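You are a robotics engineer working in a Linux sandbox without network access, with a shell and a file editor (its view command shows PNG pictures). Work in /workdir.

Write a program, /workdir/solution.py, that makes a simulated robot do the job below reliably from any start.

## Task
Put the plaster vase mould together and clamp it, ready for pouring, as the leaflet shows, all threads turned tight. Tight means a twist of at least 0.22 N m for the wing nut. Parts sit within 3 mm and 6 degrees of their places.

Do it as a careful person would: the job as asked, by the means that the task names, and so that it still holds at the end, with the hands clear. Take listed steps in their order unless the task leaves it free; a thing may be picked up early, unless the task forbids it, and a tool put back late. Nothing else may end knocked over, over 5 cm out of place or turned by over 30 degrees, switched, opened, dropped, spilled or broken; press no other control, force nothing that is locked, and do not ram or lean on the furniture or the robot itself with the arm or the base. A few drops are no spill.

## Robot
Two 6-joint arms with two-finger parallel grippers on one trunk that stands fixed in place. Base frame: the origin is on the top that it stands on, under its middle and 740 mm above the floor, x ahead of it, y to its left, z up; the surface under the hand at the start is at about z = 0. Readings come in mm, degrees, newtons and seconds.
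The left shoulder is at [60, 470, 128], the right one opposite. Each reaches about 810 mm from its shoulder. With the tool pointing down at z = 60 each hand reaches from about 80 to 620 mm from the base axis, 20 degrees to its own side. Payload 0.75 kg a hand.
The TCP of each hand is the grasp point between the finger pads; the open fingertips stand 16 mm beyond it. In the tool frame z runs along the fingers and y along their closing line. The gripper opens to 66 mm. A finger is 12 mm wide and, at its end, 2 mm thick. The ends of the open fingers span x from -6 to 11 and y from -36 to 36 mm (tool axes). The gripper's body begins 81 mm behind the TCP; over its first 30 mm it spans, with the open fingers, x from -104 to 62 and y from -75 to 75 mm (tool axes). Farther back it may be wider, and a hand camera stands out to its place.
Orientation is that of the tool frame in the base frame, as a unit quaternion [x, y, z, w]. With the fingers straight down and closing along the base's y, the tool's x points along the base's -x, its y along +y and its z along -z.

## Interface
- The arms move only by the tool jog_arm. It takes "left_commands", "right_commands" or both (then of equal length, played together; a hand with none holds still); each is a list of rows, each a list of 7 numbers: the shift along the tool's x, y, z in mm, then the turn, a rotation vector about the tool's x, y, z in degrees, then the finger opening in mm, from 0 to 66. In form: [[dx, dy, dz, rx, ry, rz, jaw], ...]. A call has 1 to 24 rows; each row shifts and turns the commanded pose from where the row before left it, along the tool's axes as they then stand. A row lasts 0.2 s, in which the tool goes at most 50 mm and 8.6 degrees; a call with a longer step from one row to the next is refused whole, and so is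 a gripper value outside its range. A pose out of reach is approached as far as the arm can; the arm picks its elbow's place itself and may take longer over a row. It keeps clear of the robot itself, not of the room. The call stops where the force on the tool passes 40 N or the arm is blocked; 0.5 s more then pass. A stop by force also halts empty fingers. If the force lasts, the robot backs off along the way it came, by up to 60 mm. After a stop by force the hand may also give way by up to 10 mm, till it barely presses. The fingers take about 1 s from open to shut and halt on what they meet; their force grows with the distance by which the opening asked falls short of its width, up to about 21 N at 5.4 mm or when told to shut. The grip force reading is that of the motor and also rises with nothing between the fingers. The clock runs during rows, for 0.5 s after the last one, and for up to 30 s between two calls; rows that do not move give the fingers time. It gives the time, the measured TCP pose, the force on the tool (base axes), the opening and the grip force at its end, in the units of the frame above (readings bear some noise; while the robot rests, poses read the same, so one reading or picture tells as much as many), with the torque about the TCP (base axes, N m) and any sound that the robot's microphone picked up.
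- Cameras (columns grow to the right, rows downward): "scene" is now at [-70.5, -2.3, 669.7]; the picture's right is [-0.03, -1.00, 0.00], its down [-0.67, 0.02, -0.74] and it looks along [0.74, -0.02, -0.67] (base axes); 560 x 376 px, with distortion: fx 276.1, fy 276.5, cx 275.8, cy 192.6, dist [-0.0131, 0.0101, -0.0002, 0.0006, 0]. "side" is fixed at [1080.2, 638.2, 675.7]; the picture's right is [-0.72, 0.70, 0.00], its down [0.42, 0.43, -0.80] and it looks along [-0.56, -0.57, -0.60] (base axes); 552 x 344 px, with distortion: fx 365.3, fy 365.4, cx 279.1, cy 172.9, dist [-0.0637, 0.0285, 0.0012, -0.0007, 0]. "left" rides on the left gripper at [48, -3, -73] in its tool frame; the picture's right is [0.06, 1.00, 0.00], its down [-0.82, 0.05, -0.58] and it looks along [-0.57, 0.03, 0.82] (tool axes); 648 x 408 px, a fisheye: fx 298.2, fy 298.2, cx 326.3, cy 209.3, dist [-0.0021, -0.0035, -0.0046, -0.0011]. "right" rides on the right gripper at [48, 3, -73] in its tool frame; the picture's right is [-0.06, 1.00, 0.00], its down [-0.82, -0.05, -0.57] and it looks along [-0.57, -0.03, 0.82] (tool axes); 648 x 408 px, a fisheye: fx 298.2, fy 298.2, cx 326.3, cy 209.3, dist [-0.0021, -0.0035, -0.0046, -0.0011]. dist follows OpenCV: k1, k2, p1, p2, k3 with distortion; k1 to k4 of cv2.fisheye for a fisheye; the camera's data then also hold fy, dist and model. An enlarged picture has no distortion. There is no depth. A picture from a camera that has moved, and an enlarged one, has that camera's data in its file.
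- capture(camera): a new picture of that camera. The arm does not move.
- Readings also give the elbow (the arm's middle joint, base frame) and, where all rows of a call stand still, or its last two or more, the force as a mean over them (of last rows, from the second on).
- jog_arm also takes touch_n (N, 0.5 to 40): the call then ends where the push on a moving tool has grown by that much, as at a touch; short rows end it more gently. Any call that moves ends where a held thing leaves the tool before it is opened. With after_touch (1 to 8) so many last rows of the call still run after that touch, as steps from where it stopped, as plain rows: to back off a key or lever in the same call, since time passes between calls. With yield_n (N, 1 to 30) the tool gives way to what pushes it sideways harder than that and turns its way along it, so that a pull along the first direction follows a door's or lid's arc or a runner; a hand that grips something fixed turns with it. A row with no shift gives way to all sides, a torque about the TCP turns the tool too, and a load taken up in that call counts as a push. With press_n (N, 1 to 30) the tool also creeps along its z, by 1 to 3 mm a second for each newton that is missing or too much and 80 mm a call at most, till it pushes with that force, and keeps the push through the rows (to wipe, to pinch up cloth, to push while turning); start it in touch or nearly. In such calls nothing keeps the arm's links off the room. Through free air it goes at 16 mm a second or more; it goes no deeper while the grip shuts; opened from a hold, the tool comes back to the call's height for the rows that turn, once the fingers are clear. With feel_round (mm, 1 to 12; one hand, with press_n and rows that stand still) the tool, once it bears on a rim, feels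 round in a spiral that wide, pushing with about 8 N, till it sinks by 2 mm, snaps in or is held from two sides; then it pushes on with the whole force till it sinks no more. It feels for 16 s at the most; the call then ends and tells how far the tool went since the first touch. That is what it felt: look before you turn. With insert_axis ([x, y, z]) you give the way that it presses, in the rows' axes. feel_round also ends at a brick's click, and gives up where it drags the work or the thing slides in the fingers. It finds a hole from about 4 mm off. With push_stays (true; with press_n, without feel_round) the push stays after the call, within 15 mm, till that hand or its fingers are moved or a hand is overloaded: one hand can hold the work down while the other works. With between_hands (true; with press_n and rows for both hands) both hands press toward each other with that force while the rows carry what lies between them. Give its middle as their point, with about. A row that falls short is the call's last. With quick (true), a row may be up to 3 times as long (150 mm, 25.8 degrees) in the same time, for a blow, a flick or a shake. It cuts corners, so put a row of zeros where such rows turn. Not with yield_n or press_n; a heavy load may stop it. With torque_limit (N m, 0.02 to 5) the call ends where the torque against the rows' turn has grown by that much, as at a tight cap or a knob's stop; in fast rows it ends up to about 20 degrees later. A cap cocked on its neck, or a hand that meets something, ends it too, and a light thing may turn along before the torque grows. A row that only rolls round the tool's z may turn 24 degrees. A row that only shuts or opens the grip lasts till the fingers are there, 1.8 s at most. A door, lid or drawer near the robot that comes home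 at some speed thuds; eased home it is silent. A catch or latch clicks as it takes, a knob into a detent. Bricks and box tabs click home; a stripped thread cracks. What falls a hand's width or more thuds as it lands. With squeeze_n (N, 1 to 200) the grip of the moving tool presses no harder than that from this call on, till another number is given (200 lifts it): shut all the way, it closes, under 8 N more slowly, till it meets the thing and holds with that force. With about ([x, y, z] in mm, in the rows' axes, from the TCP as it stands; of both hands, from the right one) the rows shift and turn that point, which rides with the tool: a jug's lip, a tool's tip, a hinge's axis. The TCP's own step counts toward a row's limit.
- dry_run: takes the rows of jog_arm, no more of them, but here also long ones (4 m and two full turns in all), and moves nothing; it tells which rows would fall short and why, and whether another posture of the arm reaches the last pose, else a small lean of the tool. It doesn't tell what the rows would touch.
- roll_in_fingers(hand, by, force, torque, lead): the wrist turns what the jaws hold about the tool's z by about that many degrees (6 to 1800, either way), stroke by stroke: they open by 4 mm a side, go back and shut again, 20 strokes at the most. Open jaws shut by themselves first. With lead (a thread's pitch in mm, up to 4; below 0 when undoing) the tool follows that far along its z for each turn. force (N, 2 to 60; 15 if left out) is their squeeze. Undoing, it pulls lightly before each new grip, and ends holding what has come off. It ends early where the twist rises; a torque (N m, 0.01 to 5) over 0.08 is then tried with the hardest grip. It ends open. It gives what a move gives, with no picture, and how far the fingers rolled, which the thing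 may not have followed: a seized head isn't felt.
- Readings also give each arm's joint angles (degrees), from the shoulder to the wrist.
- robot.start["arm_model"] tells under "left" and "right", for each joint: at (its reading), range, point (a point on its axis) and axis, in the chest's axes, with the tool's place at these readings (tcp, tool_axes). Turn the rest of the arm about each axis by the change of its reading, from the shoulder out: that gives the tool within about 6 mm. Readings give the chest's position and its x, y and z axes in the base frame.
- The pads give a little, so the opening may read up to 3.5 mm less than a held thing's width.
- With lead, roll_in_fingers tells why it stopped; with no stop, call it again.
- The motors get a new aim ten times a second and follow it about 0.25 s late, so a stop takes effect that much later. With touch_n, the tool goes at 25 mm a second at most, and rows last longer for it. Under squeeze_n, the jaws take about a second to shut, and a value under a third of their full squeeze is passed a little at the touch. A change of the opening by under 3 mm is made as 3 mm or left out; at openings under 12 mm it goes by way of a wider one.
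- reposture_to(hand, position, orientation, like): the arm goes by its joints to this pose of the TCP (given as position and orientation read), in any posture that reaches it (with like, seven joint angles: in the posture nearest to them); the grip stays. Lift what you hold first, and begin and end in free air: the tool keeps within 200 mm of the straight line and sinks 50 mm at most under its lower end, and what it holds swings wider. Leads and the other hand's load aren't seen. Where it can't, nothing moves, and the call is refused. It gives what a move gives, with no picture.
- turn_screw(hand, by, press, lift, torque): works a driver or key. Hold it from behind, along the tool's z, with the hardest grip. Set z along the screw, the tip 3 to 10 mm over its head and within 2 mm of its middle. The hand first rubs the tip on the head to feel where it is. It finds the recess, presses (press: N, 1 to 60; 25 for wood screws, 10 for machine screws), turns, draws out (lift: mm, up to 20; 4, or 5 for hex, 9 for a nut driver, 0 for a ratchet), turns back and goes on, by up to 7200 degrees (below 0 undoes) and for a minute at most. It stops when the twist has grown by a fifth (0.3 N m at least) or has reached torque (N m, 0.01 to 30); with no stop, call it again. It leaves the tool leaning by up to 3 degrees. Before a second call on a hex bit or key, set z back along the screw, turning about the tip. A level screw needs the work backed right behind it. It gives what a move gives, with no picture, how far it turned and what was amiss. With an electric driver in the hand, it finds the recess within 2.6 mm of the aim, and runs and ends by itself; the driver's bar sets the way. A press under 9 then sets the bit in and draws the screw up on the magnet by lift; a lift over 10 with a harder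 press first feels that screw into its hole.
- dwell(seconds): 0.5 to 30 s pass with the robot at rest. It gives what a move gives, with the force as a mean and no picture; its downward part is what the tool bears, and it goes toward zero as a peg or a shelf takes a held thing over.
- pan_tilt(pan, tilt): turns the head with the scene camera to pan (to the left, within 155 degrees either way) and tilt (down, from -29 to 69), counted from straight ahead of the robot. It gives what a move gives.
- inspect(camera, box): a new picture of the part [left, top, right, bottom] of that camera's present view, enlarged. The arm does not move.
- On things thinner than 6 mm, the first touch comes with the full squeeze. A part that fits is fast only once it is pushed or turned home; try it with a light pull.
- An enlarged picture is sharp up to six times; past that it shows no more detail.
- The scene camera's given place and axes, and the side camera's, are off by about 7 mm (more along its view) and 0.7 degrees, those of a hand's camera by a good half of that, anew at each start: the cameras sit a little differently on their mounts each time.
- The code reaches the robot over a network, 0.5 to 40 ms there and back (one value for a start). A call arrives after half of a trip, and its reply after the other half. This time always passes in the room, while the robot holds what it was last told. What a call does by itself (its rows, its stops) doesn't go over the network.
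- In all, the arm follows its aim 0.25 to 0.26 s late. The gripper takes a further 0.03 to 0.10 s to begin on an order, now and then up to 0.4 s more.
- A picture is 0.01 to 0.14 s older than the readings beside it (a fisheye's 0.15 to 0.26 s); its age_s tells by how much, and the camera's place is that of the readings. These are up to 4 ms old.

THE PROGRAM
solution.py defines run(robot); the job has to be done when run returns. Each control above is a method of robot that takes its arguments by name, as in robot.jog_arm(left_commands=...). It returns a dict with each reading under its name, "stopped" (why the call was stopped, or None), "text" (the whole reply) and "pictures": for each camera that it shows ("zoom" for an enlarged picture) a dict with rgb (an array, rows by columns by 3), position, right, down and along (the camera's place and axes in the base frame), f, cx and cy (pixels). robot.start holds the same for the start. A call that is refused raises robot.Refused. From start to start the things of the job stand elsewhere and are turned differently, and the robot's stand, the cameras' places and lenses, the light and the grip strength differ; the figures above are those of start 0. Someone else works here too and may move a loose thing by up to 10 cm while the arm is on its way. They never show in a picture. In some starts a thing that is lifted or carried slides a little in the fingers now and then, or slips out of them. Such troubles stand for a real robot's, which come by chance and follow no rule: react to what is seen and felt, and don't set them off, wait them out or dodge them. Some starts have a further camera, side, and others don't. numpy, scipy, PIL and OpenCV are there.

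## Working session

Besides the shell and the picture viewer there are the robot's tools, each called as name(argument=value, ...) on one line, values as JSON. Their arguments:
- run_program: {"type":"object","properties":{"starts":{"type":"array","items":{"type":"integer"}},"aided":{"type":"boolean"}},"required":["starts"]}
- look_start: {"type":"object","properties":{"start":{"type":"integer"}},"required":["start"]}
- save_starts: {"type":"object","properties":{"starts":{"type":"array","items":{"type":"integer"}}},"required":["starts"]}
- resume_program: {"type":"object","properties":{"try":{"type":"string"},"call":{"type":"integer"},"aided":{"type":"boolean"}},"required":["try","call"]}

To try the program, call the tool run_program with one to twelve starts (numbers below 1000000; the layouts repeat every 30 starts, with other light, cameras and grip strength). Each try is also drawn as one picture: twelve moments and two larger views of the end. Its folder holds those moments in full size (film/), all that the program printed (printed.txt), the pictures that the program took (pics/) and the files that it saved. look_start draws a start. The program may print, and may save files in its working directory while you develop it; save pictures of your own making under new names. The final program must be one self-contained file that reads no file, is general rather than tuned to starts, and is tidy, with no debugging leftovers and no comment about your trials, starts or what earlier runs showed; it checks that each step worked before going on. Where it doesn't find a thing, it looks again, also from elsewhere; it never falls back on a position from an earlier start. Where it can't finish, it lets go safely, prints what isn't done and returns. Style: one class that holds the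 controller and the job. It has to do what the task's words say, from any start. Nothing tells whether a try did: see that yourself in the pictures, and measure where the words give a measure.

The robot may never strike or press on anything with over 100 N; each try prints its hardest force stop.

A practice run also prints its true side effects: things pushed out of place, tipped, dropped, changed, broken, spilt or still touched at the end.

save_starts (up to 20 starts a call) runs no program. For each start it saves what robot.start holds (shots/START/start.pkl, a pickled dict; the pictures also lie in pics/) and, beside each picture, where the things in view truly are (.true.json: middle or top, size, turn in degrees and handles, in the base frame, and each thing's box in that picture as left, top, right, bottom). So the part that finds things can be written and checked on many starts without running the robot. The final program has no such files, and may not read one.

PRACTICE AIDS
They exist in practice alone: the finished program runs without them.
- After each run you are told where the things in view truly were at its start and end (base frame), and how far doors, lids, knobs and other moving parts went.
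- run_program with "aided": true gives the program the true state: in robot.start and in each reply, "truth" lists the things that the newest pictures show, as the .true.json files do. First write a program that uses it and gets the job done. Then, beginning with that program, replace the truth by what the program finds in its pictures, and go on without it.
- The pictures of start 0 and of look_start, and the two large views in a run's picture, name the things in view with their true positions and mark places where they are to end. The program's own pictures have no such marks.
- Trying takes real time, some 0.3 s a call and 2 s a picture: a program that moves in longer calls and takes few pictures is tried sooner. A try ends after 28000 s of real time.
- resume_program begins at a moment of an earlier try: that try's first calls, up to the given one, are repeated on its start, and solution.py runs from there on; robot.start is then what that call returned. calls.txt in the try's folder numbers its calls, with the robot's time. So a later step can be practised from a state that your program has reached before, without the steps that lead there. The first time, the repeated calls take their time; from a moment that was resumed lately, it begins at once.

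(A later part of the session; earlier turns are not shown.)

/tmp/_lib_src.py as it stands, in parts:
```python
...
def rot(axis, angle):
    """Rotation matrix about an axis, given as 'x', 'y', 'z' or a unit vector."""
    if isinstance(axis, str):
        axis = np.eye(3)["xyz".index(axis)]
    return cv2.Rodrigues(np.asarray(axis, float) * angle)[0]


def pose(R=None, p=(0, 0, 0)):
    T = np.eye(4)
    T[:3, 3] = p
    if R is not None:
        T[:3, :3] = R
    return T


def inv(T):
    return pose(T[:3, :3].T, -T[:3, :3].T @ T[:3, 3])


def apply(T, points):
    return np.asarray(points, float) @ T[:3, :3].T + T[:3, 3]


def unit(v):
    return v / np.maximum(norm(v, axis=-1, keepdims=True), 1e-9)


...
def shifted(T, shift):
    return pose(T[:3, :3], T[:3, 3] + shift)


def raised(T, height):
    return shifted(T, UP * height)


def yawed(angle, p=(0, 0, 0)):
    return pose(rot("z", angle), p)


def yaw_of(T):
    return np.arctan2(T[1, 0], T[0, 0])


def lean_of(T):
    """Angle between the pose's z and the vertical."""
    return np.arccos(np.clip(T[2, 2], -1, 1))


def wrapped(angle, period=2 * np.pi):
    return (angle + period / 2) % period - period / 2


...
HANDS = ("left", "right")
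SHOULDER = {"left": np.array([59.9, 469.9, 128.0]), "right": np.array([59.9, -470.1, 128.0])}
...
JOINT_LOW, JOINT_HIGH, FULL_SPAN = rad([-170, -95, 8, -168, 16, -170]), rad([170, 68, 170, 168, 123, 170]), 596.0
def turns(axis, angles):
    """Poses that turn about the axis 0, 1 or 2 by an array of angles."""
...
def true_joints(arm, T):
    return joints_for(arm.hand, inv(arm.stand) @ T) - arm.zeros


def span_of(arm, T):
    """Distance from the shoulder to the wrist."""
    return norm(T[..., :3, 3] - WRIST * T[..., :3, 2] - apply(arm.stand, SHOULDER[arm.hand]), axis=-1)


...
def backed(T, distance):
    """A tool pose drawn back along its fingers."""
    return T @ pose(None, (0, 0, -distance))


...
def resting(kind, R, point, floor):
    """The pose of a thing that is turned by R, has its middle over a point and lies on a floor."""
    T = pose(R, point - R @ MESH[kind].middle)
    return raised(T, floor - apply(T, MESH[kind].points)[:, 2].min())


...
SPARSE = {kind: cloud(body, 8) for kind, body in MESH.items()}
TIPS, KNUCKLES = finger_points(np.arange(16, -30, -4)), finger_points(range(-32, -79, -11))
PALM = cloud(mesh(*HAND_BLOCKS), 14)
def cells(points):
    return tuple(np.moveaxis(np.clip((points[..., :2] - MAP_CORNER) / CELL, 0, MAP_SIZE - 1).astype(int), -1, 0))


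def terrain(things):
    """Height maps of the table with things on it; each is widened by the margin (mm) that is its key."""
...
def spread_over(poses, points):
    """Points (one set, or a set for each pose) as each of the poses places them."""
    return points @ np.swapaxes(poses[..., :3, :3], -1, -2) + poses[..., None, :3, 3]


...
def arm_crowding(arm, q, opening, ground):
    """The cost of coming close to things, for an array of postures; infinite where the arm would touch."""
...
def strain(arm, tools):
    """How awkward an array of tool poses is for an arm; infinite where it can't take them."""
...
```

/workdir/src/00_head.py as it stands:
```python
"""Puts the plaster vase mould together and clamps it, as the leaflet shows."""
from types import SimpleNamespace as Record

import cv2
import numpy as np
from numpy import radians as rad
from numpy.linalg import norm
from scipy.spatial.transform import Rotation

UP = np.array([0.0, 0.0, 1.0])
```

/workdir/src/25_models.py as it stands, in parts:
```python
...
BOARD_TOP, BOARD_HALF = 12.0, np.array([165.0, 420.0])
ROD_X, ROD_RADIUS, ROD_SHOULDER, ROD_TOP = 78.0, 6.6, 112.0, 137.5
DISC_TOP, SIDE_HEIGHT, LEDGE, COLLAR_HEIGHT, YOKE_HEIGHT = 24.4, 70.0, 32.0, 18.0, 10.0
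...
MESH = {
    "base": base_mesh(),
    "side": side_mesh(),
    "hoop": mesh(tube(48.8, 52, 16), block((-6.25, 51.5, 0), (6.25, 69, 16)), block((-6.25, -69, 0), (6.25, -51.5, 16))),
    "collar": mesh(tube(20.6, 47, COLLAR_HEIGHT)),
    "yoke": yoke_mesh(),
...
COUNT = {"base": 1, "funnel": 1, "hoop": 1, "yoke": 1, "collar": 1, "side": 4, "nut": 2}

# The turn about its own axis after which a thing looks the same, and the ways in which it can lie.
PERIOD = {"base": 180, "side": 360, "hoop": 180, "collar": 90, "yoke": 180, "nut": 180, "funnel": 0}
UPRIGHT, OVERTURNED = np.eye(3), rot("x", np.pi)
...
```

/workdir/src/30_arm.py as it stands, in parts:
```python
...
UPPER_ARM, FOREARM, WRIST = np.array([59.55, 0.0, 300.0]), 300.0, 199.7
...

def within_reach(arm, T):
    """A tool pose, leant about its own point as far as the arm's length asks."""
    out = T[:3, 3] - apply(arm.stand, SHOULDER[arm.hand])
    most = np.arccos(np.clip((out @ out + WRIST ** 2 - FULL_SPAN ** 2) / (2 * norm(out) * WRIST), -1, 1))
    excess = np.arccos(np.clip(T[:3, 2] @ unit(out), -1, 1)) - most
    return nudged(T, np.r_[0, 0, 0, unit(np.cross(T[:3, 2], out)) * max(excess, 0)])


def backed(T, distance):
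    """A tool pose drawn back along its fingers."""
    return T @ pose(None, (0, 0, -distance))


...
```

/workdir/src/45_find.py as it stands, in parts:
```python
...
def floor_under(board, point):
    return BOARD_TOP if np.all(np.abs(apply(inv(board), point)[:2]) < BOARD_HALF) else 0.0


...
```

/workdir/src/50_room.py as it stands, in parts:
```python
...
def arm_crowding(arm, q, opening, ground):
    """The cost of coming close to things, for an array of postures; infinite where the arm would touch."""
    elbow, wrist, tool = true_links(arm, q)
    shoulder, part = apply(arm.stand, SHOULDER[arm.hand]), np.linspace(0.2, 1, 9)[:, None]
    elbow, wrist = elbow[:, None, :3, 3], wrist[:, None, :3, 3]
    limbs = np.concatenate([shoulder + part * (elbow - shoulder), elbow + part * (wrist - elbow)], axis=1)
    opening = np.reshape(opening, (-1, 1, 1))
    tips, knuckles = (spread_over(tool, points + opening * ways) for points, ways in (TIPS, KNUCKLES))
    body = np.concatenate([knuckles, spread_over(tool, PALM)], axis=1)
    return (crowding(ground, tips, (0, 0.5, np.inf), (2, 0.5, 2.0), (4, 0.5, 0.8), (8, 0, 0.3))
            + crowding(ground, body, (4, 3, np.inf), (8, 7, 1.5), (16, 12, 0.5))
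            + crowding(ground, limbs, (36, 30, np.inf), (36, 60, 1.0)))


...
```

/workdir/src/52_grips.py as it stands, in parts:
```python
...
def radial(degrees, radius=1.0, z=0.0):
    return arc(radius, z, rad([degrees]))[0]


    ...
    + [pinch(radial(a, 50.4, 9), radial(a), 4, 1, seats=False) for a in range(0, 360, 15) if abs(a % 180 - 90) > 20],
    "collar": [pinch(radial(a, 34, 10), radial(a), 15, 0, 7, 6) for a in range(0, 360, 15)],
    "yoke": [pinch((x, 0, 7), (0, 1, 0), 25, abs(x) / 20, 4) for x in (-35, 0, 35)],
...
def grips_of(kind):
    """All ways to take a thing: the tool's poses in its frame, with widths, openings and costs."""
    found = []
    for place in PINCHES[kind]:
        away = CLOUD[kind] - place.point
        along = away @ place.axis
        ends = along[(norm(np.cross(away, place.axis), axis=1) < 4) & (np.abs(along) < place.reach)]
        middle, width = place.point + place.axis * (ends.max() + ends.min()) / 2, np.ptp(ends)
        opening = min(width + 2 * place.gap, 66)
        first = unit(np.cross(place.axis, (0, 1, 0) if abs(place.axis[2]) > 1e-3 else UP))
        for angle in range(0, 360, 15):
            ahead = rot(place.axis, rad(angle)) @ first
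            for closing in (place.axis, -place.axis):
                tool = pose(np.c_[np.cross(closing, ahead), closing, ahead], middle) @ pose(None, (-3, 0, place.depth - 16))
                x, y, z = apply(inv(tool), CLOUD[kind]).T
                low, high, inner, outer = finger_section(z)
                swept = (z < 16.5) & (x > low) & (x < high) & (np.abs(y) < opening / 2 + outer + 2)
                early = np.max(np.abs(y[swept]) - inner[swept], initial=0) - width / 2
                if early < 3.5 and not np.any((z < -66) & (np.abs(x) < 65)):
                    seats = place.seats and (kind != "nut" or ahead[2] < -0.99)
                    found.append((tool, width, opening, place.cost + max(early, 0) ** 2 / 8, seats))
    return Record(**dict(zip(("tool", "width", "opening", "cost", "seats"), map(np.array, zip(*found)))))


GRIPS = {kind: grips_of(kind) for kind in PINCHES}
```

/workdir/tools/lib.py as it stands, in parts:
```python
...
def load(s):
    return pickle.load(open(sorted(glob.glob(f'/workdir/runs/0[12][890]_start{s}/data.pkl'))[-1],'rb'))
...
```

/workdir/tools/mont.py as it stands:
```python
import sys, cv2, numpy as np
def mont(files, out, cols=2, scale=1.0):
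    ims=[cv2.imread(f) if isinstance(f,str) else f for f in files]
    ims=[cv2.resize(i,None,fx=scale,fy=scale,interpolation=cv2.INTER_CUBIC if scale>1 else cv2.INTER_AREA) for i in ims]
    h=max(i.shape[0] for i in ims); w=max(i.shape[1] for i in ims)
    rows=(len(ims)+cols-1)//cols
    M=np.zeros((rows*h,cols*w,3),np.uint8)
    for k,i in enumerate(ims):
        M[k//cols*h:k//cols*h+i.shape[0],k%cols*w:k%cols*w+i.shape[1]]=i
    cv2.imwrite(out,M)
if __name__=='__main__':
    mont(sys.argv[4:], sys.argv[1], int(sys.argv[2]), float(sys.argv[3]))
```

```bash
cd /workdir && python3 - <<'E'
p='src/52_grips.py'; s=open(p).read()
s=s.replace("axis=1) < 4) &","axis=1) < 0.6 * place.depth) &").replace("for angle in range(0, 360, 15):","for angle in np.arange(0, 360, 7.5 if kind in (\"nut\", \"side\") else 15):")
open(p,'w').write(s)
E
cat > src/55_plan.py <<'E'


# ---------------------------------------------------------------- planning

MOVE_COST, STAND_OFF = 5.0, 55.0
SET_DOWN = {"side": [UPRIGHT], "nut": [UPRIGHT, rot("x", np.pi / 2)]}
HAND_OUTLINE = (lambda points: points[ConvexHull(points).vertices])(np.vstack([TIPS[0], KNUCKLES[0], PALM]))


def free_places(kind, board, ground):
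    """Poses in which a thing can be set down on the board, clear of everything else."""
    grid = apply(board, [(x, y, 0) for x in range(-135, 136, 45) for y in range(-360, 361, 45)])
    turned = [resting(kind, rot("z", rad(a)) @ R, np.zeros(3), BOARD_TOP) for R in SET_DOWN.get(kind, [UPRIGHT])
              for a in range(0, max(PERIOD[kind], 1) if R is UPRIGHT else 360, 20)]
    poses = np.array([shifted(T, spot * (1, 1, 0)) for T in turned for spot in grid])
    points = spread_over(poses, SPARSE[kind])
    on_board = np.all(np.abs(apply(inv(board), points)[..., :2]) < BOARD_HALF - 12, axis=(1, 2))
    return poses[on_board & (ground[16][cells(points)].max(1) < BOARD_TOP + 1)]


def reach_costs(arm, tools, floors, lifts):
    """The cost of going to each tool pose and away from it, if nothing but the floor were in the way."""
    cost = strain(arm, tools)
    able = np.isfinite(cost)
    tools, floors, lifts = tools[able], *(np.broadcast_to(v[:, None], able.shape)[able] for v in (floors, lifts))
    lowest = (tools[:, 2, :3] @ HAND_OUTLINE.T).min(1) + tools[:, 2, 3]
    high = tools.copy()
    high[:, 2, 3] += lifts
    cost[able] += (np.where(lowest < floors, np.inf, 0) + 0.5 * strain(arm, backed(tools, STAND_OFF))
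                   + np.maximum(span_of(arm, high) - FULL_SPAN, 0) ** 2 / 40)
    return cost


def room_costs(arm, tools, openings, ground):
    """The cost of coming close to things at each tool pose and on the way there."""
    return np.max([arm_crowding(arm, true_joints(arm, backed(tools, back)), openings, ground) for back in (0, 20, STAND_OFF)], axis=0)


def cheapest_moves(arms, kind, start, goals, stops, ground, board, held=None):
    """The first of the cheapest series of moves that takes a thing from its start to a goal, by way of some stops.

    goals holds poses, their costs, the lift that is needed over them and whether they are seats in the mould.
    held is the arm that has the thing already.
    """
    grips = GRIPS[kind]
    if held:
        grips = Record(**{name: np.array([*values, getattr(held.grip, name)]) for name, values in vars(grips).items()})
    poses = np.array([start, *goals.poses, *stops])
    tools, ends = poses[:, None] @ grips.tool, slice(1, len(goals.poses) + 1)
    floors, lifts = np.full(len(poses), BOARD_TOP), np.full(len(poses), 30.0)
    floors[0], lifts[ends] = 0, goals.lift
    cost = np.stack([reach_costs(arm, tools, floors, lifts) for arm in arms], axis=1) + grips.cost / 2
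    checked = np.zeros(len(poses), bool)
    if goals.seats:
        cost[ends, :, ~grips.seats] = np.inf
    if held:
        cost[0], checked[0] = np.inf, True
        cost[0, [arm is held for arm in arms].index(True), -1] = 0
    cost = cost.reshape(len(poses), -1)
    for _ in range(300):
        rest = np.full(len(poses), np.inf)
        rest[ends] = goals.costs
        for _ in range(4):
            onward = (cost + rest[:, None]).min(0)
            rest[ends.stop:] = (cost[ends.stop:] + onward).min(1) + MOVE_COST
        onward, landing = (cost + rest[:, None]).min(0), (cost + rest[:, None]).argmin(0)
        total, route, ways = (cost[0] + onward).min(), [0], []
        if np.isinf(total):
            return None
        while not ways or route[-1] >= ends.stop:
            ways.append((cost[route[-1]] + onward).argmin())
            route.append(landing[ways[-1]])
        if checked[route].all():
            hand, k = divmod(ways[0], len(grips.tool))
            return Record(arm=arms[hand], grip=Record(**{name: values[k] for name, values in vars(grips).items()}),
                          target=poses[route[1]], last=len(ways) == 1, count=len(ways), cost=total)
        for i in [i for i in route if not checked[i]]:
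            checked[i] = True
            for arm, row in zip(arms, cost[i].reshape(len(arms), -1)):
                able = np.isfinite(row)
                row[able] += room_costs(arm, tools[i, able], grips.opening[able], ground) if able.any() else 0
    return None


def next_move(arms, kind, start, goals, ground, board, held=None):
    """The next move of a thing: straight to a goal if that is easy, or else by way of the board."""
    move = cheapest_moves(arms, kind, start, goals, [], ground, board, held)
    if move is None or move.cost > MOVE_COST + 3:
        move = cheapest_moves(arms, kind, start, goals, free_places(kind, board, ground), ground, board, held) or move
    return move


def seats_for(kind, base, seated):
    """The poses in which a part of this kind may go into the mould next."""
    taken = [thing.pose for thing in seated if thing.kind == kind]
    height, angles, lift = SEAT[kind]
    poses = [base @ yawed(rad(a), (x, 0, height)) for a in angles for x in ((-ROD_X, ROD_X) if kind == "nut" else (0,))]
    middle = lambda T: apply(T, MESH[kind].middle)
    gaps = np.array([min([norm(middle(T) - middle(other)) for other in taken], default=45) for T in poses])
    poses = [T for T, gap in zip(poses, gaps) if 20 < gap < (58 if kind == "side" else 200)]
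    return Record(poses=poses, costs=np.zeros(len(poses)), lift=lift, seats=True)


def rod_strain(arms, bases):
    """How far the rods and the middle of bases (an array of x, y, yaw) are from where the hands can work on them."""
    shoulders = np.array([apply(arm.stand, SHOULDER[arm.hand])[:2] for arm in arms])
    way = np.c_[np.cos(bases[:, 2]), np.sin(bases[:, 2])] * ROD_X
    back, middle, front = (norm((bases[:, :2] + k * way)[:, None] - shoulders, axis=2) for k in (-1, 0, 1))
    beyond = np.maximum(np.c_[back.min(1), front.min(1)] - 535, 0).sum(1) + np.maximum(middle.min(1) - 600, 0)
    return beyond, np.maximum(middle - 560, 0).sum(1) / 40


def dragged(bases, rods, ways, length):
    """Where bases get to when one of their rods (1 or -1) is drawn along a way; the plate follows like a trailer."""
    heading = lambda angle: np.c_[np.cos(angle), np.sin(angle)]
    front = bases[:, 2] + np.pi * (rods < 0)
    after = ways + 2 * np.arctan(np.tan(wrapped(front - ways) / 2) * np.exp(-length / TRAIL))
    return np.c_[bases[:, :2] + ROD_X * (heading(front) - heading(after)) + length * heading(ways), after - np.pi * (rods < 0)]


def covered(bases, points, margin):
    """Which of the points each of the bases covers with its plate."""
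    away = points[:, :2] - bases[:, None, :2]
    cos, sin = np.cos(bases[:, 2:]), np.sin(bases[:, 2:])
    return ((np.abs(away[..., 0] * cos + away[..., 1] * sin) < 100 + margin)
            & (np.abs(away[..., 1] * cos - away[..., 0] * sin) < 65 + margin))


def plan_drag(arms, base, board, things):
    """The first pull of the cheapest way to bring the base within reach, the room it needs and what is in that way."""
    outlines = [apply(thing.pose, SPARSE[thing.kind]) for thing in things]
    outlines = [np.unique(np.round(points[points[:, 2] < 60, :2] / 8), axis=0) * 8 for points in outlines]
    prices = np.array([6.0 if thing.kind in COUNT else 100.0 for thing in things])
    corners = np.array([(x, y, 0) for x in (-100, 100) for y in (-65, 65)])
    here = np.array([[*base[:2, 3], yaw_of(base)]])
    margins = [next((m for m in (10, 5, 0) if not covered(here, points, m).any()), -8) for points in outlines]
    beam, best = [Record(at=here[0], cost=0.0, hits=np.zeros(len(things), bool), pulls=[], trail=[])], None
    for _ in range(4):
        source, rods, ways = (v.ravel() for v in np.meshgrid(range(len(beam)), (-1, 1), rad(np.arange(0, 360, 15))))
        starts, hits, options = np.array([s.at for s in beam])[source], np.array([s.hits for s in beam])[source], []
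        trail, astray = [], np.zeros(len(source), bool)
        pushing = np.maximum(-rods * np.cos(ways - starts[:, 2]), 0)
        for length in range(20, 161, 20):
            at = dragged(starts, rods, ways, length)
            trail.append(at)
            hits = hits | np.array([covered(at, points, margin).any(1) for points, margin in zip(outlines, margins)]).T
            plate = apply(inv(board), spread_over(turns(2, at[:, 2]), corners) + np.c_[at[:, :2], 0 * ways][:, None])
            astray |= np.any(np.abs(plate[..., :2]) > BOARD_HALF + 25, axis=(1, 2))
            overhang = np.maximum(np.abs(plate[..., :2]) - BOARD_HALF + 5, 0).max((1, 2))
            cost = np.array([s.cost for s in beam])[source] + 3 + length * (0.01 + 0.02 * pushing)
            beyond, awkward = rod_strain(arms, at)
            merit = cost + hits @ prices + 0.15 * (beyond + 8 * (beyond > 0)) + awkward + overhang / 4 + 1e3 * astray
            for k in np.argsort(merit)[:30]:
                before = beam[source[k]]
                options.append(Record(at=at[k], cost=cost[k], hits=hits[k], merit=merit[k], done=rod_strain(arms, at[[k]])[0] == 0,
                                      pulls=[*before.pulls, (rods[k], ways[k], length)], trail=[*before.trail, *[t[k] for t in trail]]))
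        options.sort(key=lambda option: option.merit)
        best = min([option for option in options if option.done][:1] + ([best] if best else []), key=lambda option: option.merit, default=None)
        beam = list({tuple(np.round(o.at / (20, 20, 0.2))): o for o in options[::-1] if not o.done}.values())
        beam = sorted(beam, key=lambda option: option.merit)[:40]
    return best
E
python3 - <<'E'
p='/workdir/src/00_head.py'; s=open(p).read()
s=s.replace("from scipy.spatial.transform","from scipy.spatial import ConvexHull\nfrom scipy.spatial.transform"); open(p,'w').write(s)
p='/workdir/src/25_models.py'; s=open(p).read()
s=s.replace('''# The turn about its own axis''','''# For each part: the height and the turns at which it sits in the mould, and the lift that takes it over what is there.
COLLAR_SEAT = DISC_TOP + SIDE_HEIGHT
YOKE_SEAT = COLLAR_SEAT + COLLAR_HEIGHT
SEAT = {"side": (DISC_TOP, range(45, 360, 90), 85), "hoop": (DISC_TOP + LEDGE, (0, 180), 95),
        "collar": (COLLAR_SEAT, range(0, 360, 90), 50), "yoke": (YOKE_SEAT, (0, 180), 35),
        "nut": (ROD_TOP, range(0, 360, 20), 15), "funnel": (YOKE_SEAT - 4, range(0, 360, 30), 45)}
TRAIL = 180.0

# The turn about its own axis''')
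open(p,'w').write(s)
E
cat > dev/test_plan.py <<'E'
import sys,time; sys.path.insert(0,'/workdir/tools')
from lib import *
arms=[Record(hand=h,zeros=np.zeros(6),stand=np.eye(4)) for h in HANDS]
for s in map(int,sys.argv[1:]):
    cam,board,th=pickle.load(open(f'found/found{s}.pkl','rb')); t0=time.time()
    things=[Record(kind=k,pose=T) for k,T in [('board',board)]+th]
    base=[t for t in things if t.kind=='base'][0]; base.pose=yawed(yaw_of(base.pose),(*base.pose[:2,3],12))
    log=[]
    at=np.array([[*base.pose[:2,3],yaw_of(base.pose)]])
    if rod_strain(arms,at)[0]>8:
        oth=[t for t in things if t.kind not in('board','base')]
        d=plan_drag(arms,base.pose,board,oth)
        log.append(f'DRAG {[(int(r),round(np.degrees(w)),l) for r,w,l in d.pulls]}->({d.at[0]:.0f},{d.at[1]:.0f},{np.degrees(d.at[2]):.0f}) m{d.merit:.0f} {[t.kind for t,h in zip(oth,d.hits) if h]} {time.time()-t0:.0f}s')
        for t,h in zip(oth,d.hits):
            if h and t.kind in COUNT:
                g=terrain([o for o in things if o is not t]); P=free_places(t.kind,board,terrain([o for o in things if o is not t]+[Record(kind='base',pose=yawed(a[2],(*a[:2],12))) for a in d.trail]))
                m=next_move(arms,t.kind,t.pose,Record(poses=P,costs=np.zeros(len(P)),lift=30,seats=False),g,board)
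                log.append(f'clear {t.kind} {m and round(m.cost,1)}')
                if m: t.pose=m.target
        base.pose=yawed(d.at[2],(*d.at[:2],12))
    seated=[]
    for kind in ['side']*4+['hoop','collar','yoke','nut','nut','funnel']:
        goals=seats_for(kind,base.pose,seated); opts=[]
        for t in things:
            if t.kind==kind and not any(t is x for x in seated):
                g=terrain([o for o in things if o is not t]); m=next_move(arms,kind,t.pose,goals,g,board)
                if m: opts.append((m.cost,t,m,g))
        if not opts: log.append(f'FAIL {kind}'); continue
        c,t,m,g=min(opts,key=lambda o:o[0]); msg=f'{kind[:2]}{c:.0f}:'
        for _ in range(5):
            msg+=m.arm.hand[0].upper()+f'{np.degrees(np.pi-lean_of(t.pose@m.grip.tool)):.0f}/{np.degrees(np.pi-lean_of(m.target@m.grip.tool)):.0f}'+('s' if kind=='side' and m.grip.width<15 else '')
            t.pose=m.target
            if m.last: break
            m=next_move(arms,kind,t.pose,goals,g,board)
        if kind=='nut': t.pose=raised(t.pose,-15)
        seated.append(t); log.append(msg)
    print(s,f'{time.time()-t0:.0f}s',' '.join(log),flush=True)
E
export OMP_NUM_THREADS=1; timeout 550 python3 dev/test_plan.py 0 1 2 3 2>&1 | tail -20
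```

```text
0 14s DRAG [(1, 105, 80), (-1, 300, 40), (1, 120, 40)]->(399,27,60) m12 [] 1s si2:R15/15 si2:R15/15 si4:R23/22 si12:R30/30R22/22 ho1:L15/15 co1:L0/0 yo2:L15/15 nu12:L54/38L8/8 nu20:L36/38R52/38R8/8 fu1:L15/15
1 18s DRAG [(1, 255, 80)]->(401,-134,355) m9 [] 1s si0:R0/0 si0:R0/0 si0:R0/0 si1:R8/8 ho6:L45/45 FAIL collar yo7:L15/15R15/15 nu14:L1/0R45/45R0/0 nu17:L16/8R38/52R8/8 fu4:L45/45
2 24s DRAG [(1, 135, 60)]->(392,-30,102) m5 [] 0s si0:R0/0 si1:R8/8 si1:R8/8 si14:R1/0R22/22 ho9:L15/15R30/30 co6:L0/0L15/15 yo2:L16/15 nu7:L23/22L8/8 nu19:R16/15R45/45R8/8 fu2:L30/30
3 3s DRAG [(1, 180, 60)]->(397,-19,110) m5 [] 1s si0:R0/0 si1:R7/8 si2:R15/15 si13:R38/38L15/15 ho12:L30/30R30/30 co2:L15/15 yo1:L15/15 nu1:L7/8 FAIL nut fu2:L30/30
```

```bash
cd /workdir && sed -i 's/ahead\[2\] < -0.99)/ahead[2] < -0.999)/' src/52_grips.py && cat > dev/g.py <<'E'
import sys,time; t0=time.time(); sys.path.insert(0,'/workdir/tools')
from lib import *
arms=[Record(hand=h,zeros=np.zeros(6),stand=np.eye(4)) for h in HANDS]
def why(s,kind,i=0):
    cam,board,th=pickle.load(open(f'found/found{s}.pkl','rb'))
    things=[Record(kind=k,pose=T) for k,T in [('board',board)]+th]
    t=[t for t in things if t.kind==kind][i]; g=terrain([o for o in things if o is not t]); G=GRIPS[kind]
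    print(t.pose[:3], board[:3,3])
    for a in arms:
        tools=t.pose@G.tool
        c=reach_costs(a,tools[None],np.zeros(1),np.array([30.]))[0]; ok=np.isfinite(c)
        print(a.hand,np.isfinite(strain(a,tools)).sum(),ok.sum(),ok.any() and np.sort(c[ok]+room_costs(a,tools[ok],G.opening[ok],g))[:8])
    print(len(free_places(kind,board,g)))
why(1,'collar'); why(3,'nut',1)
E
OMP_NUM_THREADS=1 python3 dev/g.py
```

```text
[[  1.    -0.01  -0.   586.58]
 [  0.01   1.    -0.   380.64]
 [  0.     0.     1.     9.13]] [458.26 -23.8    0.  ]
left 92 85 [inf inf inf inf inf inf inf inf]
right 0 0 False
53
[[  0.43   0.36  -0.83 644.38]
 [ -0.81  -0.24  -0.53  41.22]
 [ -0.39   0.9    0.19   6.73]] [461.68 -22.65   0.  ]
left 21 6 [inf inf inf inf inf inf]
right 5 0 False
1220
```

```bash
cd /workdir && cat >> src/45_find.py <<'E'


def grounded(eye, kind, T, board):
    """A pose moved along the line of sight till the thing lies on its floor, and levelled if it nearly stands."""
    middle = apply(T, MESH[kind].middle)
    if lean_of(T) < rad(1.2 if kind == "base" else 7) and kind != "funnel":
        T = shifted(yawed(yaw_of(T)), middle - rot("z", yaw_of(T)) @ MESH[kind].middle)
    sight = unit(middle - eye)
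    points = apply(T, MESH[kind].points)
    under = np.array([floor_under(board, point) for point in points])
    gap = min((np.min(points[:, 2] - under) - rest for rest in ((0, 12) if kind == "yoke" else (0,))), key=abs)
    return shifted(T, -sight * gap / sight[2]) if abs(gap) < 6 else T
E
python3 - <<'E'
p='/workdir/src/50_room.py'; s=open(p).read()
s=s.replace("(0, 0.5, np.inf), (2, 0.5, 2.0)","(0, -2, np.inf), (0, 0.5, 4.0), (2, 0.5, 2.0)").replace("(4, 3, np.inf), (8, 7, 1.5)","(2, 1, np.inf), (4, 4, 4.0), (8, 7, 1.5)")
open(p,'w').write(s)
p='/workdir/src/52_grips.py'; s=open(p).read()
s=s.replace("radial(a, 34, 10), radial(a), 15, 0, 7, 6","radial(a, 34, 11), radial(a), 15, 0, 7, 6")
open(p,'w').write(s)
p='/workdir/dev/test_plan.py'; s=open(p).read()
s=s.replace("things=[Record(kind=k,pose=T) for k,T in [('board',board)]+th]","things=[Record(kind=k,pose=grounded(cam[:3,3],k,T,board) if k in COUNT else T) for k,T in [('board',board)]+th]")
open(p,'w').write(s)
E
cat > tools/tp.sh <<'E'
export OMP_NUM_THREADS=1 OPENBLAS_NUM_THREADS=1; python3 dev/test_plan.py $(seq 0 14) > /tmp/o1 2>&1 & python3 dev/test_plan.py $(seq 15 29) > /tmp/o2 2>&1; wait; cat /tmp/o1 /tmp/o2 | cut -c1-330
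E
sh tools/tp.sh
```

```text
0 5s DRAG [(-1, 255, 20), (1, 105, 120)]->(396,42,52) m11 [] 1s si2:R22/22 si3:R22/22 si3:R30/30 si12:R30/30R22/22 ho2:L15/15 co0:L0/0 yo1:L15/15 FAIL nut FAIL nut fu1:L15/15
1 16s DRAG [(1, 255, 80)]->(403,-135,355) m8 [] 1s si0:R0/0 si0:R0/0 si0:R0/0 si1:R0/0 ho7:L30/30 co6:L0/0R15/15 yo6:L15/15R15/15 nu14:L1/0R45/45R0/0 FAIL nut fu5:L45/45
2 14s DRAG [(1, 135, 60)]->(394,-31,102) m5 [] 1s si0:R0/0 si1:R8/8 si1:R8/8 si13:R0/0R30/30 ho9:L15/15R30/30 co1:L15/15 yo2:L15/15 nu18:L19/19R0/0 FAIL nut fu2:L30/30
3 6s DRAG [(1, 180, 60)]->(400,-19,110) m5 [] 1s si0:R0/0 si1:R8/8 si2:R15/15 si13:R38/38L15/15 ho16:L0/0L30/30R30/30 co1:L15/15 yo1:L15/15 FAIL nut FAIL nut fu2:L30/30
4 34s DRAG [(-1, 270, 80), (1, 120, 100)]->(392,-7,75) m9 [] 1s si0:R8/8 si1:R8/8 si2:R15/15 FAIL side ho1:L15/15 co1:L15/15 yo2:L30/30 nu24:L38/55R38/38R0/0 FAIL nut fu2:L15/15
5 6s DRAG [(1, 270, 140)]->(443,-113,315) m8 [] 1s si0:R0/0 si0:R0/0 si1:R8/8 si15:L60/60R8/8 ho6:L0/0R15/15 co6:L0/0R15/15 yo6:L45/45 FAIL nut FAIL nut fu5:L45/45
6 5s DRAG [(1, 165, 160)]->(452,-125,128) m8 [] 0s si0:R0/0 si0:R0/0 si6:L8/8R8/8 si10:R38/38R8/8 ho6:L0/0R15/15 co7:L0/0R15/15 yo8:L0/0R15/15 FAIL nut FAIL nut fu7:L60/60
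7 4s si1:R15/15 si2:R15/15 si3:R15/15 si7:R30/30 ho2:L15/15 co1:L15/15 yo2:L30/30 FAIL nut FAIL nut fu2:L15/15
8 16s DRAG [(-1, 255, 100)]->(417,-96,128) m7 [] 1s si0:R0/0 si0:R0/0 si1:R8/8 si7:R15/15R8/8 ho6:L0/0R15/15 FAIL collar yo3:L30/30 nu15:L8/8R45/45R0/0 FAIL nut fu4:L45/45
9 5s DRAG [(1, 120, 40), (-1, 180, 20)]->(412,-8,89) m8 [] 1s si1:R8/8 si1:R15/15 si4:R30/30 FAIL side ho2:L15/15 co1:L15/15 yo2:L30/30 FAIL nut FAIL nut fu2:L30/30
10 12s DRAG [(-1, 240, 120), (1, 75, 60)]->(391,-12,113) m15 ['side'] 1s clear side 0.2 si0:R0/0 si1:R8/8 si11:L38/38L15/15 si13:R45/45R15/15 ho9:L30/30R30/30 co1:L15/15 yo1:L15/15 nu9:L37/52L0/0 FAIL nut fu2:L15/15
11 4s DRAG [(1, 180, 160), (-1, 210, 160)]->(417,-2,87) m12 [] 1s si1:R15/15 si3:R15/15 si7:R8/8R15/15 si18:R22/22R30/30 ho2:L15/15 co1:L15/15 yo2:L30/30 FAIL nut FAIL nut fu2:L25/30
12 7s DRAG [(1, 120, 140)]->(394,40,67) m12 ['nut'] 1s clear nut 0.0 si2:R22/22 si3:R30/30 si3:R22/22 si12:R30/30R15/15 ho1:L15/15 co0:L0/0 yo0:L15/15 nu15:L15/15L45/45L0/0 FAIL nut fu1:L15/15
13 5s DRAG [(1, 165, 60)]->(405,-13,107) m5 [] 1s si0:R8/8 si1:R15/15 si2:R15/15 si13:R38/38L22/22 ho12:L30/30R30/30 co1:L15/15 yo1:L15/15 FAIL nut FAIL nut fu2:L30/30
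14 10s DRAG [(1, 120, 40), (-1, 165, 20)]->(406,-12,90) m8 [] 1s si0:R8/8 si1:R15/15 si2:R15/15 si7:R30/30 ho2:L15/15 co1:L15/15 yo2:L15/15 nu9:R44/45R0/0 FAIL nut fu2:L30/30
15 18s DRAG [(-1, 195, 60)]->(390,6,73) m4 [] 1s si0:R8/8 si1:R8/8 si2:R15/15 si8:L22/22 ho1:L15/15 co1:L0/0 yo1:L15/15 nu18:L38/38R52/38R0/0 FAIL nut fu1:L15/15
16 9s DRAG [(-1, 255, 160)]->(414,-123,113) m8 [] 0s si0:R0/0 si0:R0/0 si0:R0/0 si1:R8/8 ho6:L0/0R15/15 co6:L0/0R15/15 yo5:L45/45 nu6:L15/15R0/0 FAIL nut fu4:L44/45
17 24s DRAG [(1, 225, 40)]->(392,-119,105) m7 [] 0s si0:R0/0 si0:R0/0 si1:R8/8 si8:R30/30 ho10:L30/30R30/30 FAIL collar yo4:L30/30 nu17:L14/15R45/45R0/0 FAIL nut fu4:L44/45
18 13s DRAG [(1, 180, 60)]->(383,-46,108) m5 [] 1s si0:R0/0 si1:R8/8 si1:R8/8 si5:R23/22 ho9:L30/30R30/30 co2:L15/15 yo2:L30/30 nu18:L17/38R52/38R0/0 FAIL nut fu2:L24/30
19 5s DRAG [(-1, 285, 100), (1, 105, 140)]->(410,11,75) m10 [] 1s si1:R15/15 si2:R15/15 si7:R30/30 si9:R15/15R15/15 ho1:L15/15 co1:L15/15 yo2:L30/30 FAIL nut FAIL nut fu2:L15/15
20 19s DRAG [(1, 135, 40)]->(389,-19,96) m4 [] 1s si0:R0/0 si1:R8/8 si4:R0/0 FAIL side ho9:R30/30R15/15 co1:L15/15 yo1:L15/15 nu19:L30/30R38/38R0/0 FAIL nut fu2:L29/30
Traceback (most recent call last):
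  File "/workdir/dev/test_plan.py", line 12, in <module>
    d=plan_drag(arms,base.pose,board,oth)
  File "/tmp/_lib_src.py", line 977, in plan_drag
    starts, hits, options = np.array([s.at for s in beam])[source], np.array([s.hits for s in beam])[source], []
                            ~~~~~~~~~~~~~~~~~~~~~~~~~~~~~~^^^^^^^^
IndexError: arrays used as indices must be of integer (or boolean) type
```

```bash
cd /workdir && python3 - <<'E'
p='/workdir/src/30_arm.py'; s=open(p).read()
a=s.index("def within_reach"); b=s.index("def backed")
s=s[:a]+'''def within_reach(arm, T):
    """Tool poses, leant about their own points as far as the arm's length asks."""
    out = T[..., :3, 3] - apply(arm.stand, SHOULDER[arm.hand])
    far, ahead = norm(out, axis=-1, keepdims=True), T[..., :3, 2]
    most = np.arccos(np.clip((far ** 2 + WRIST ** 2 - (FULL_SPAN - 0.5) ** 2) / (2 * far * WRIST), -1, 1))
    excess = np.arccos(np.clip(np.sum(ahead * out / far, axis=-1, keepdims=True), -1, 1)) - most
    leant = T.copy()
    leant[..., :3, :3] = Rotation.from_rotvec(unit(np.cross(ahead, out)) * np.maximum(excess, 0)).as_matrix() @ T[..., :3, :3]
    return leant


'''+s[b:]
open(p,'w').write(s)
p='/workdir/src/55_plan.py'; s=open(p).read()
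s=s.replace('''    cost[able] += (np.where(lowest < floors, np.inf, 0) + 0.5 * strain(arm, backed(tools, STAND_OFF))
                   + np.maximum(span_of(arm, high) - FULL_SPAN, 0) ** 2 / 40)
''','''    back = backed(tools, STAND_OFF)
    cost[able] += (np.where(lowest < floors - 2, np.inf, 0) + 0.5 * strain(arm, within_reach(arm, back))
                   + np.maximum(span_of(arm, high) - FULL_SPAN, 0) ** 2 / 40 + np.maximum(span_of(arm, back) - FULL_SPAN, 0) / 10)
''')
s=s.replace("    able = np.isfinite(cost)\n    tools, floors","    able = np.isfinite(cost)\n    if not able.any():\n        return cost\n    tools, floors")
s=s.replace('''true_joints(arm, backed(tools, back)), openings, ground) for back in (0, 20, STAND_OFF)], axis=0)''','''true_joints(arm, within_reach(arm, backed(tools, back))), openings, ground)
                   for back in (0, 20, STAND_OFF)], axis=0)''')
s=s.replace("    for _ in range(4):\n        source, rods","    while beam and len(beam[0].pulls) < 4:\n        source, rods")
open(p,'w').write(s)
E
sed -i 's/^    print(s,f.{time.time()-t0:.0f}s.,. ..join(log),flush=True)/    print(s,f"{time.time()-t0:.0f}s"," ".join(l for l in log if "-v" in sys.argv[0] or not re.match(r"..\\d:",l)),flush=True)/; s/^import sys,time;/import sys,time,re;/' dev/test_plan.py; sh tools/tp.sh
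```

```text
0 32s DRAG [(-1, 255, 20), (1, 105, 120)]->(396,42,52) m11 [] 1s si12:R30/30R22/22 nu18:L29/30L45/45L0/0 nu27:R53/52R45/45R0/0
1 23s DRAG [(1, 255, 80)]->(403,-135,355) m8 [] 1s nu14:L1/0R45/45R0/0 nu19:L16/8R38/52R0/0
2 29s DRAG [(1, 135, 60)]->(394,-31,102) m5 [] 1s si13:R0/0R30/30 nu18:R15/15R45/45R0/0
3 42s DRAG [(1, 180, 60)]->(400,-19,110) m5 [] 1s si13:R38/38L15/15 ho12:L30/30R30/30 nu37:L34/60L30/60R38/38R0/0
4 51s DRAG [(-1, 270, 80), (1, 120, 100)]->(392,-7,75) m9 [] 1s FAIL side nu18:L38/55L0/0 nu31:L31/7R30/30R45/45R0/0
5 22s DRAG [(1, 270, 140)]->(443,-113,315) m8 [] 1s si15:L60/60R8/8 nu16:L1/0R45/45R0/0 nu23:L12/7R45/45R0/0
6 32s DRAG [(1, 165, 160)]->(452,-125,128) m8 [] 0s si10:R38/38R8/8 nu16:L27/60R0/0 nu21:L13/15R30/60R0/0
7 5s nu13:L31/60L0/0 FAIL nut
8 28s DRAG [(-1, 255, 100)]->(417,-96,128) m7 [] 1s FAIL collar nu15:L8/8R45/45R0/0 nu20:L16/8R45/45R0/0
9 33s DRAG [(1, 120, 40), (-1, 180, 20)]->(412,-8,89) m8 [] 1s FAIL side nu20:L11/7L45/45L0/0 FAIL nut
10 21s DRAG [(-1, 240, 120), (1, 75, 60)]->(391,-12,113) m15 ['side'] 1s clear side 0.2 si11:L38/38L15/15 si13:R45/45R15/15 nu20:L29/30R52/38R0/0
11 46s DRAG [(1, 180, 160), (-1, 210, 160)]->(417,-2,87) m12 [] 1s si18:R22/22R30/30 nu18:L13/0L45/45L0/0 nu29:L21/0R22/22R45/45R0/0
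12 34s DRAG [(1, 120, 140)]->(394,40,67) m12 ['nut'] 1s clear nut 0.0 si12:R30/30R15/15 nu15:L15/15L45/45L0/0 nu32:L14/7L38/52R29/29R0/0
13 28s DRAG [(1, 165, 60)]->(405,-13,107) m5 [] 1s si13:R38/38L22/22 ho12:L30/30R30/30 nu17:L32/41L0/0 nu33:L30/0L30/30R52/38R0/0
14 12s DRAG [(1, 120, 40), (-1, 165, 20)]->(406,-12,90) m8 [] 1s nu18:L16/15L45/45L0/0
15 33s DRAG [(-1, 195, 60)]->(390,6,73) m4 [] 1s nu16:L1/0L45/45L0/0 nu21:L31/30R45/45R0/0
16 16s DRAG [(-1, 255, 160)]->(414,-123,113) m8 [] 0s nu21:R38/38R45/45R0/0
17 40s DRAG [(1, 225, 40)]->(392,-119,105) m7 [] 0s ho10:L30/30R30/30 FAIL collar nu17:L14/15R45/45R0/0 nu19:L15/15R45/45R0/0
18 23s DRAG [(1, 180, 60)]->(383,-46,108) m5 [] 1s nu18:L17/38R52/38R0/0 nu19:L2/15L45/45L0/0
19 46s DRAG [(-1, 285, 100), (1, 105, 140)]->(410,11,75) m10 [] 1s nu17:L15/15L45/45L0/0 nu28:L3/22L45/45L8/8R0/0
20 24s DRAG [(1, 135, 40)]->(389,-19,96) m4 [] 1s FAIL side nu19:L31/30R45/45R0/0
21 22s DRAG [(1, 240, 20)]->(377,-115,92) m6 [] 0s FAIL side FAIL collar nu15:L36/52R0/0 nu19:L4/0R30/60R0/0
22 25s DRAG [(1, 210, 20), (-1, 255, 20)]->(420,-5,94) m8 [] 1s nu11:L44/45L0/0 nu30:L1/15R22/22R45/45R0/0
23 9s DRAG [(1, 120, 100)]->(406,98,57) m7 [] 1s FAIL side nu19:L17/8L45/45L0/0
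24 21s si14:R60/60R0/0 nu10:L39/52R0/0 nu14:L0/0R45/45R0/0
25 31s DRAG [(-1, 240, 80)]->(399,-151,79) m7 [] 0s nu15:R1/0R45/45R0/0 nu18:L8/8R38/52R0/0
26 46s FAIL collar yo11:L15/15R30/30 nu19:L37/22R52/38R0/0 nu26:L30/8L38/52R22/22R0/0
27 22s si17:R8/8L30/30L22/23 FAIL hoop nu14:L38/52L0/0 nu21:R39/38R45/45R0/0
28 25s DRAG [(1, 180, 60)]->(401,-15,109) m5 [] 1s si13:L53/53L15/15 ho12:L30/30R30/30 nu15:L52/41L0/0 nu20:R22/22R45/45R0/0
29 16s si16:R22/22R30/30 FAIL hoop FAIL collar FAIL nut FAIL nut
```

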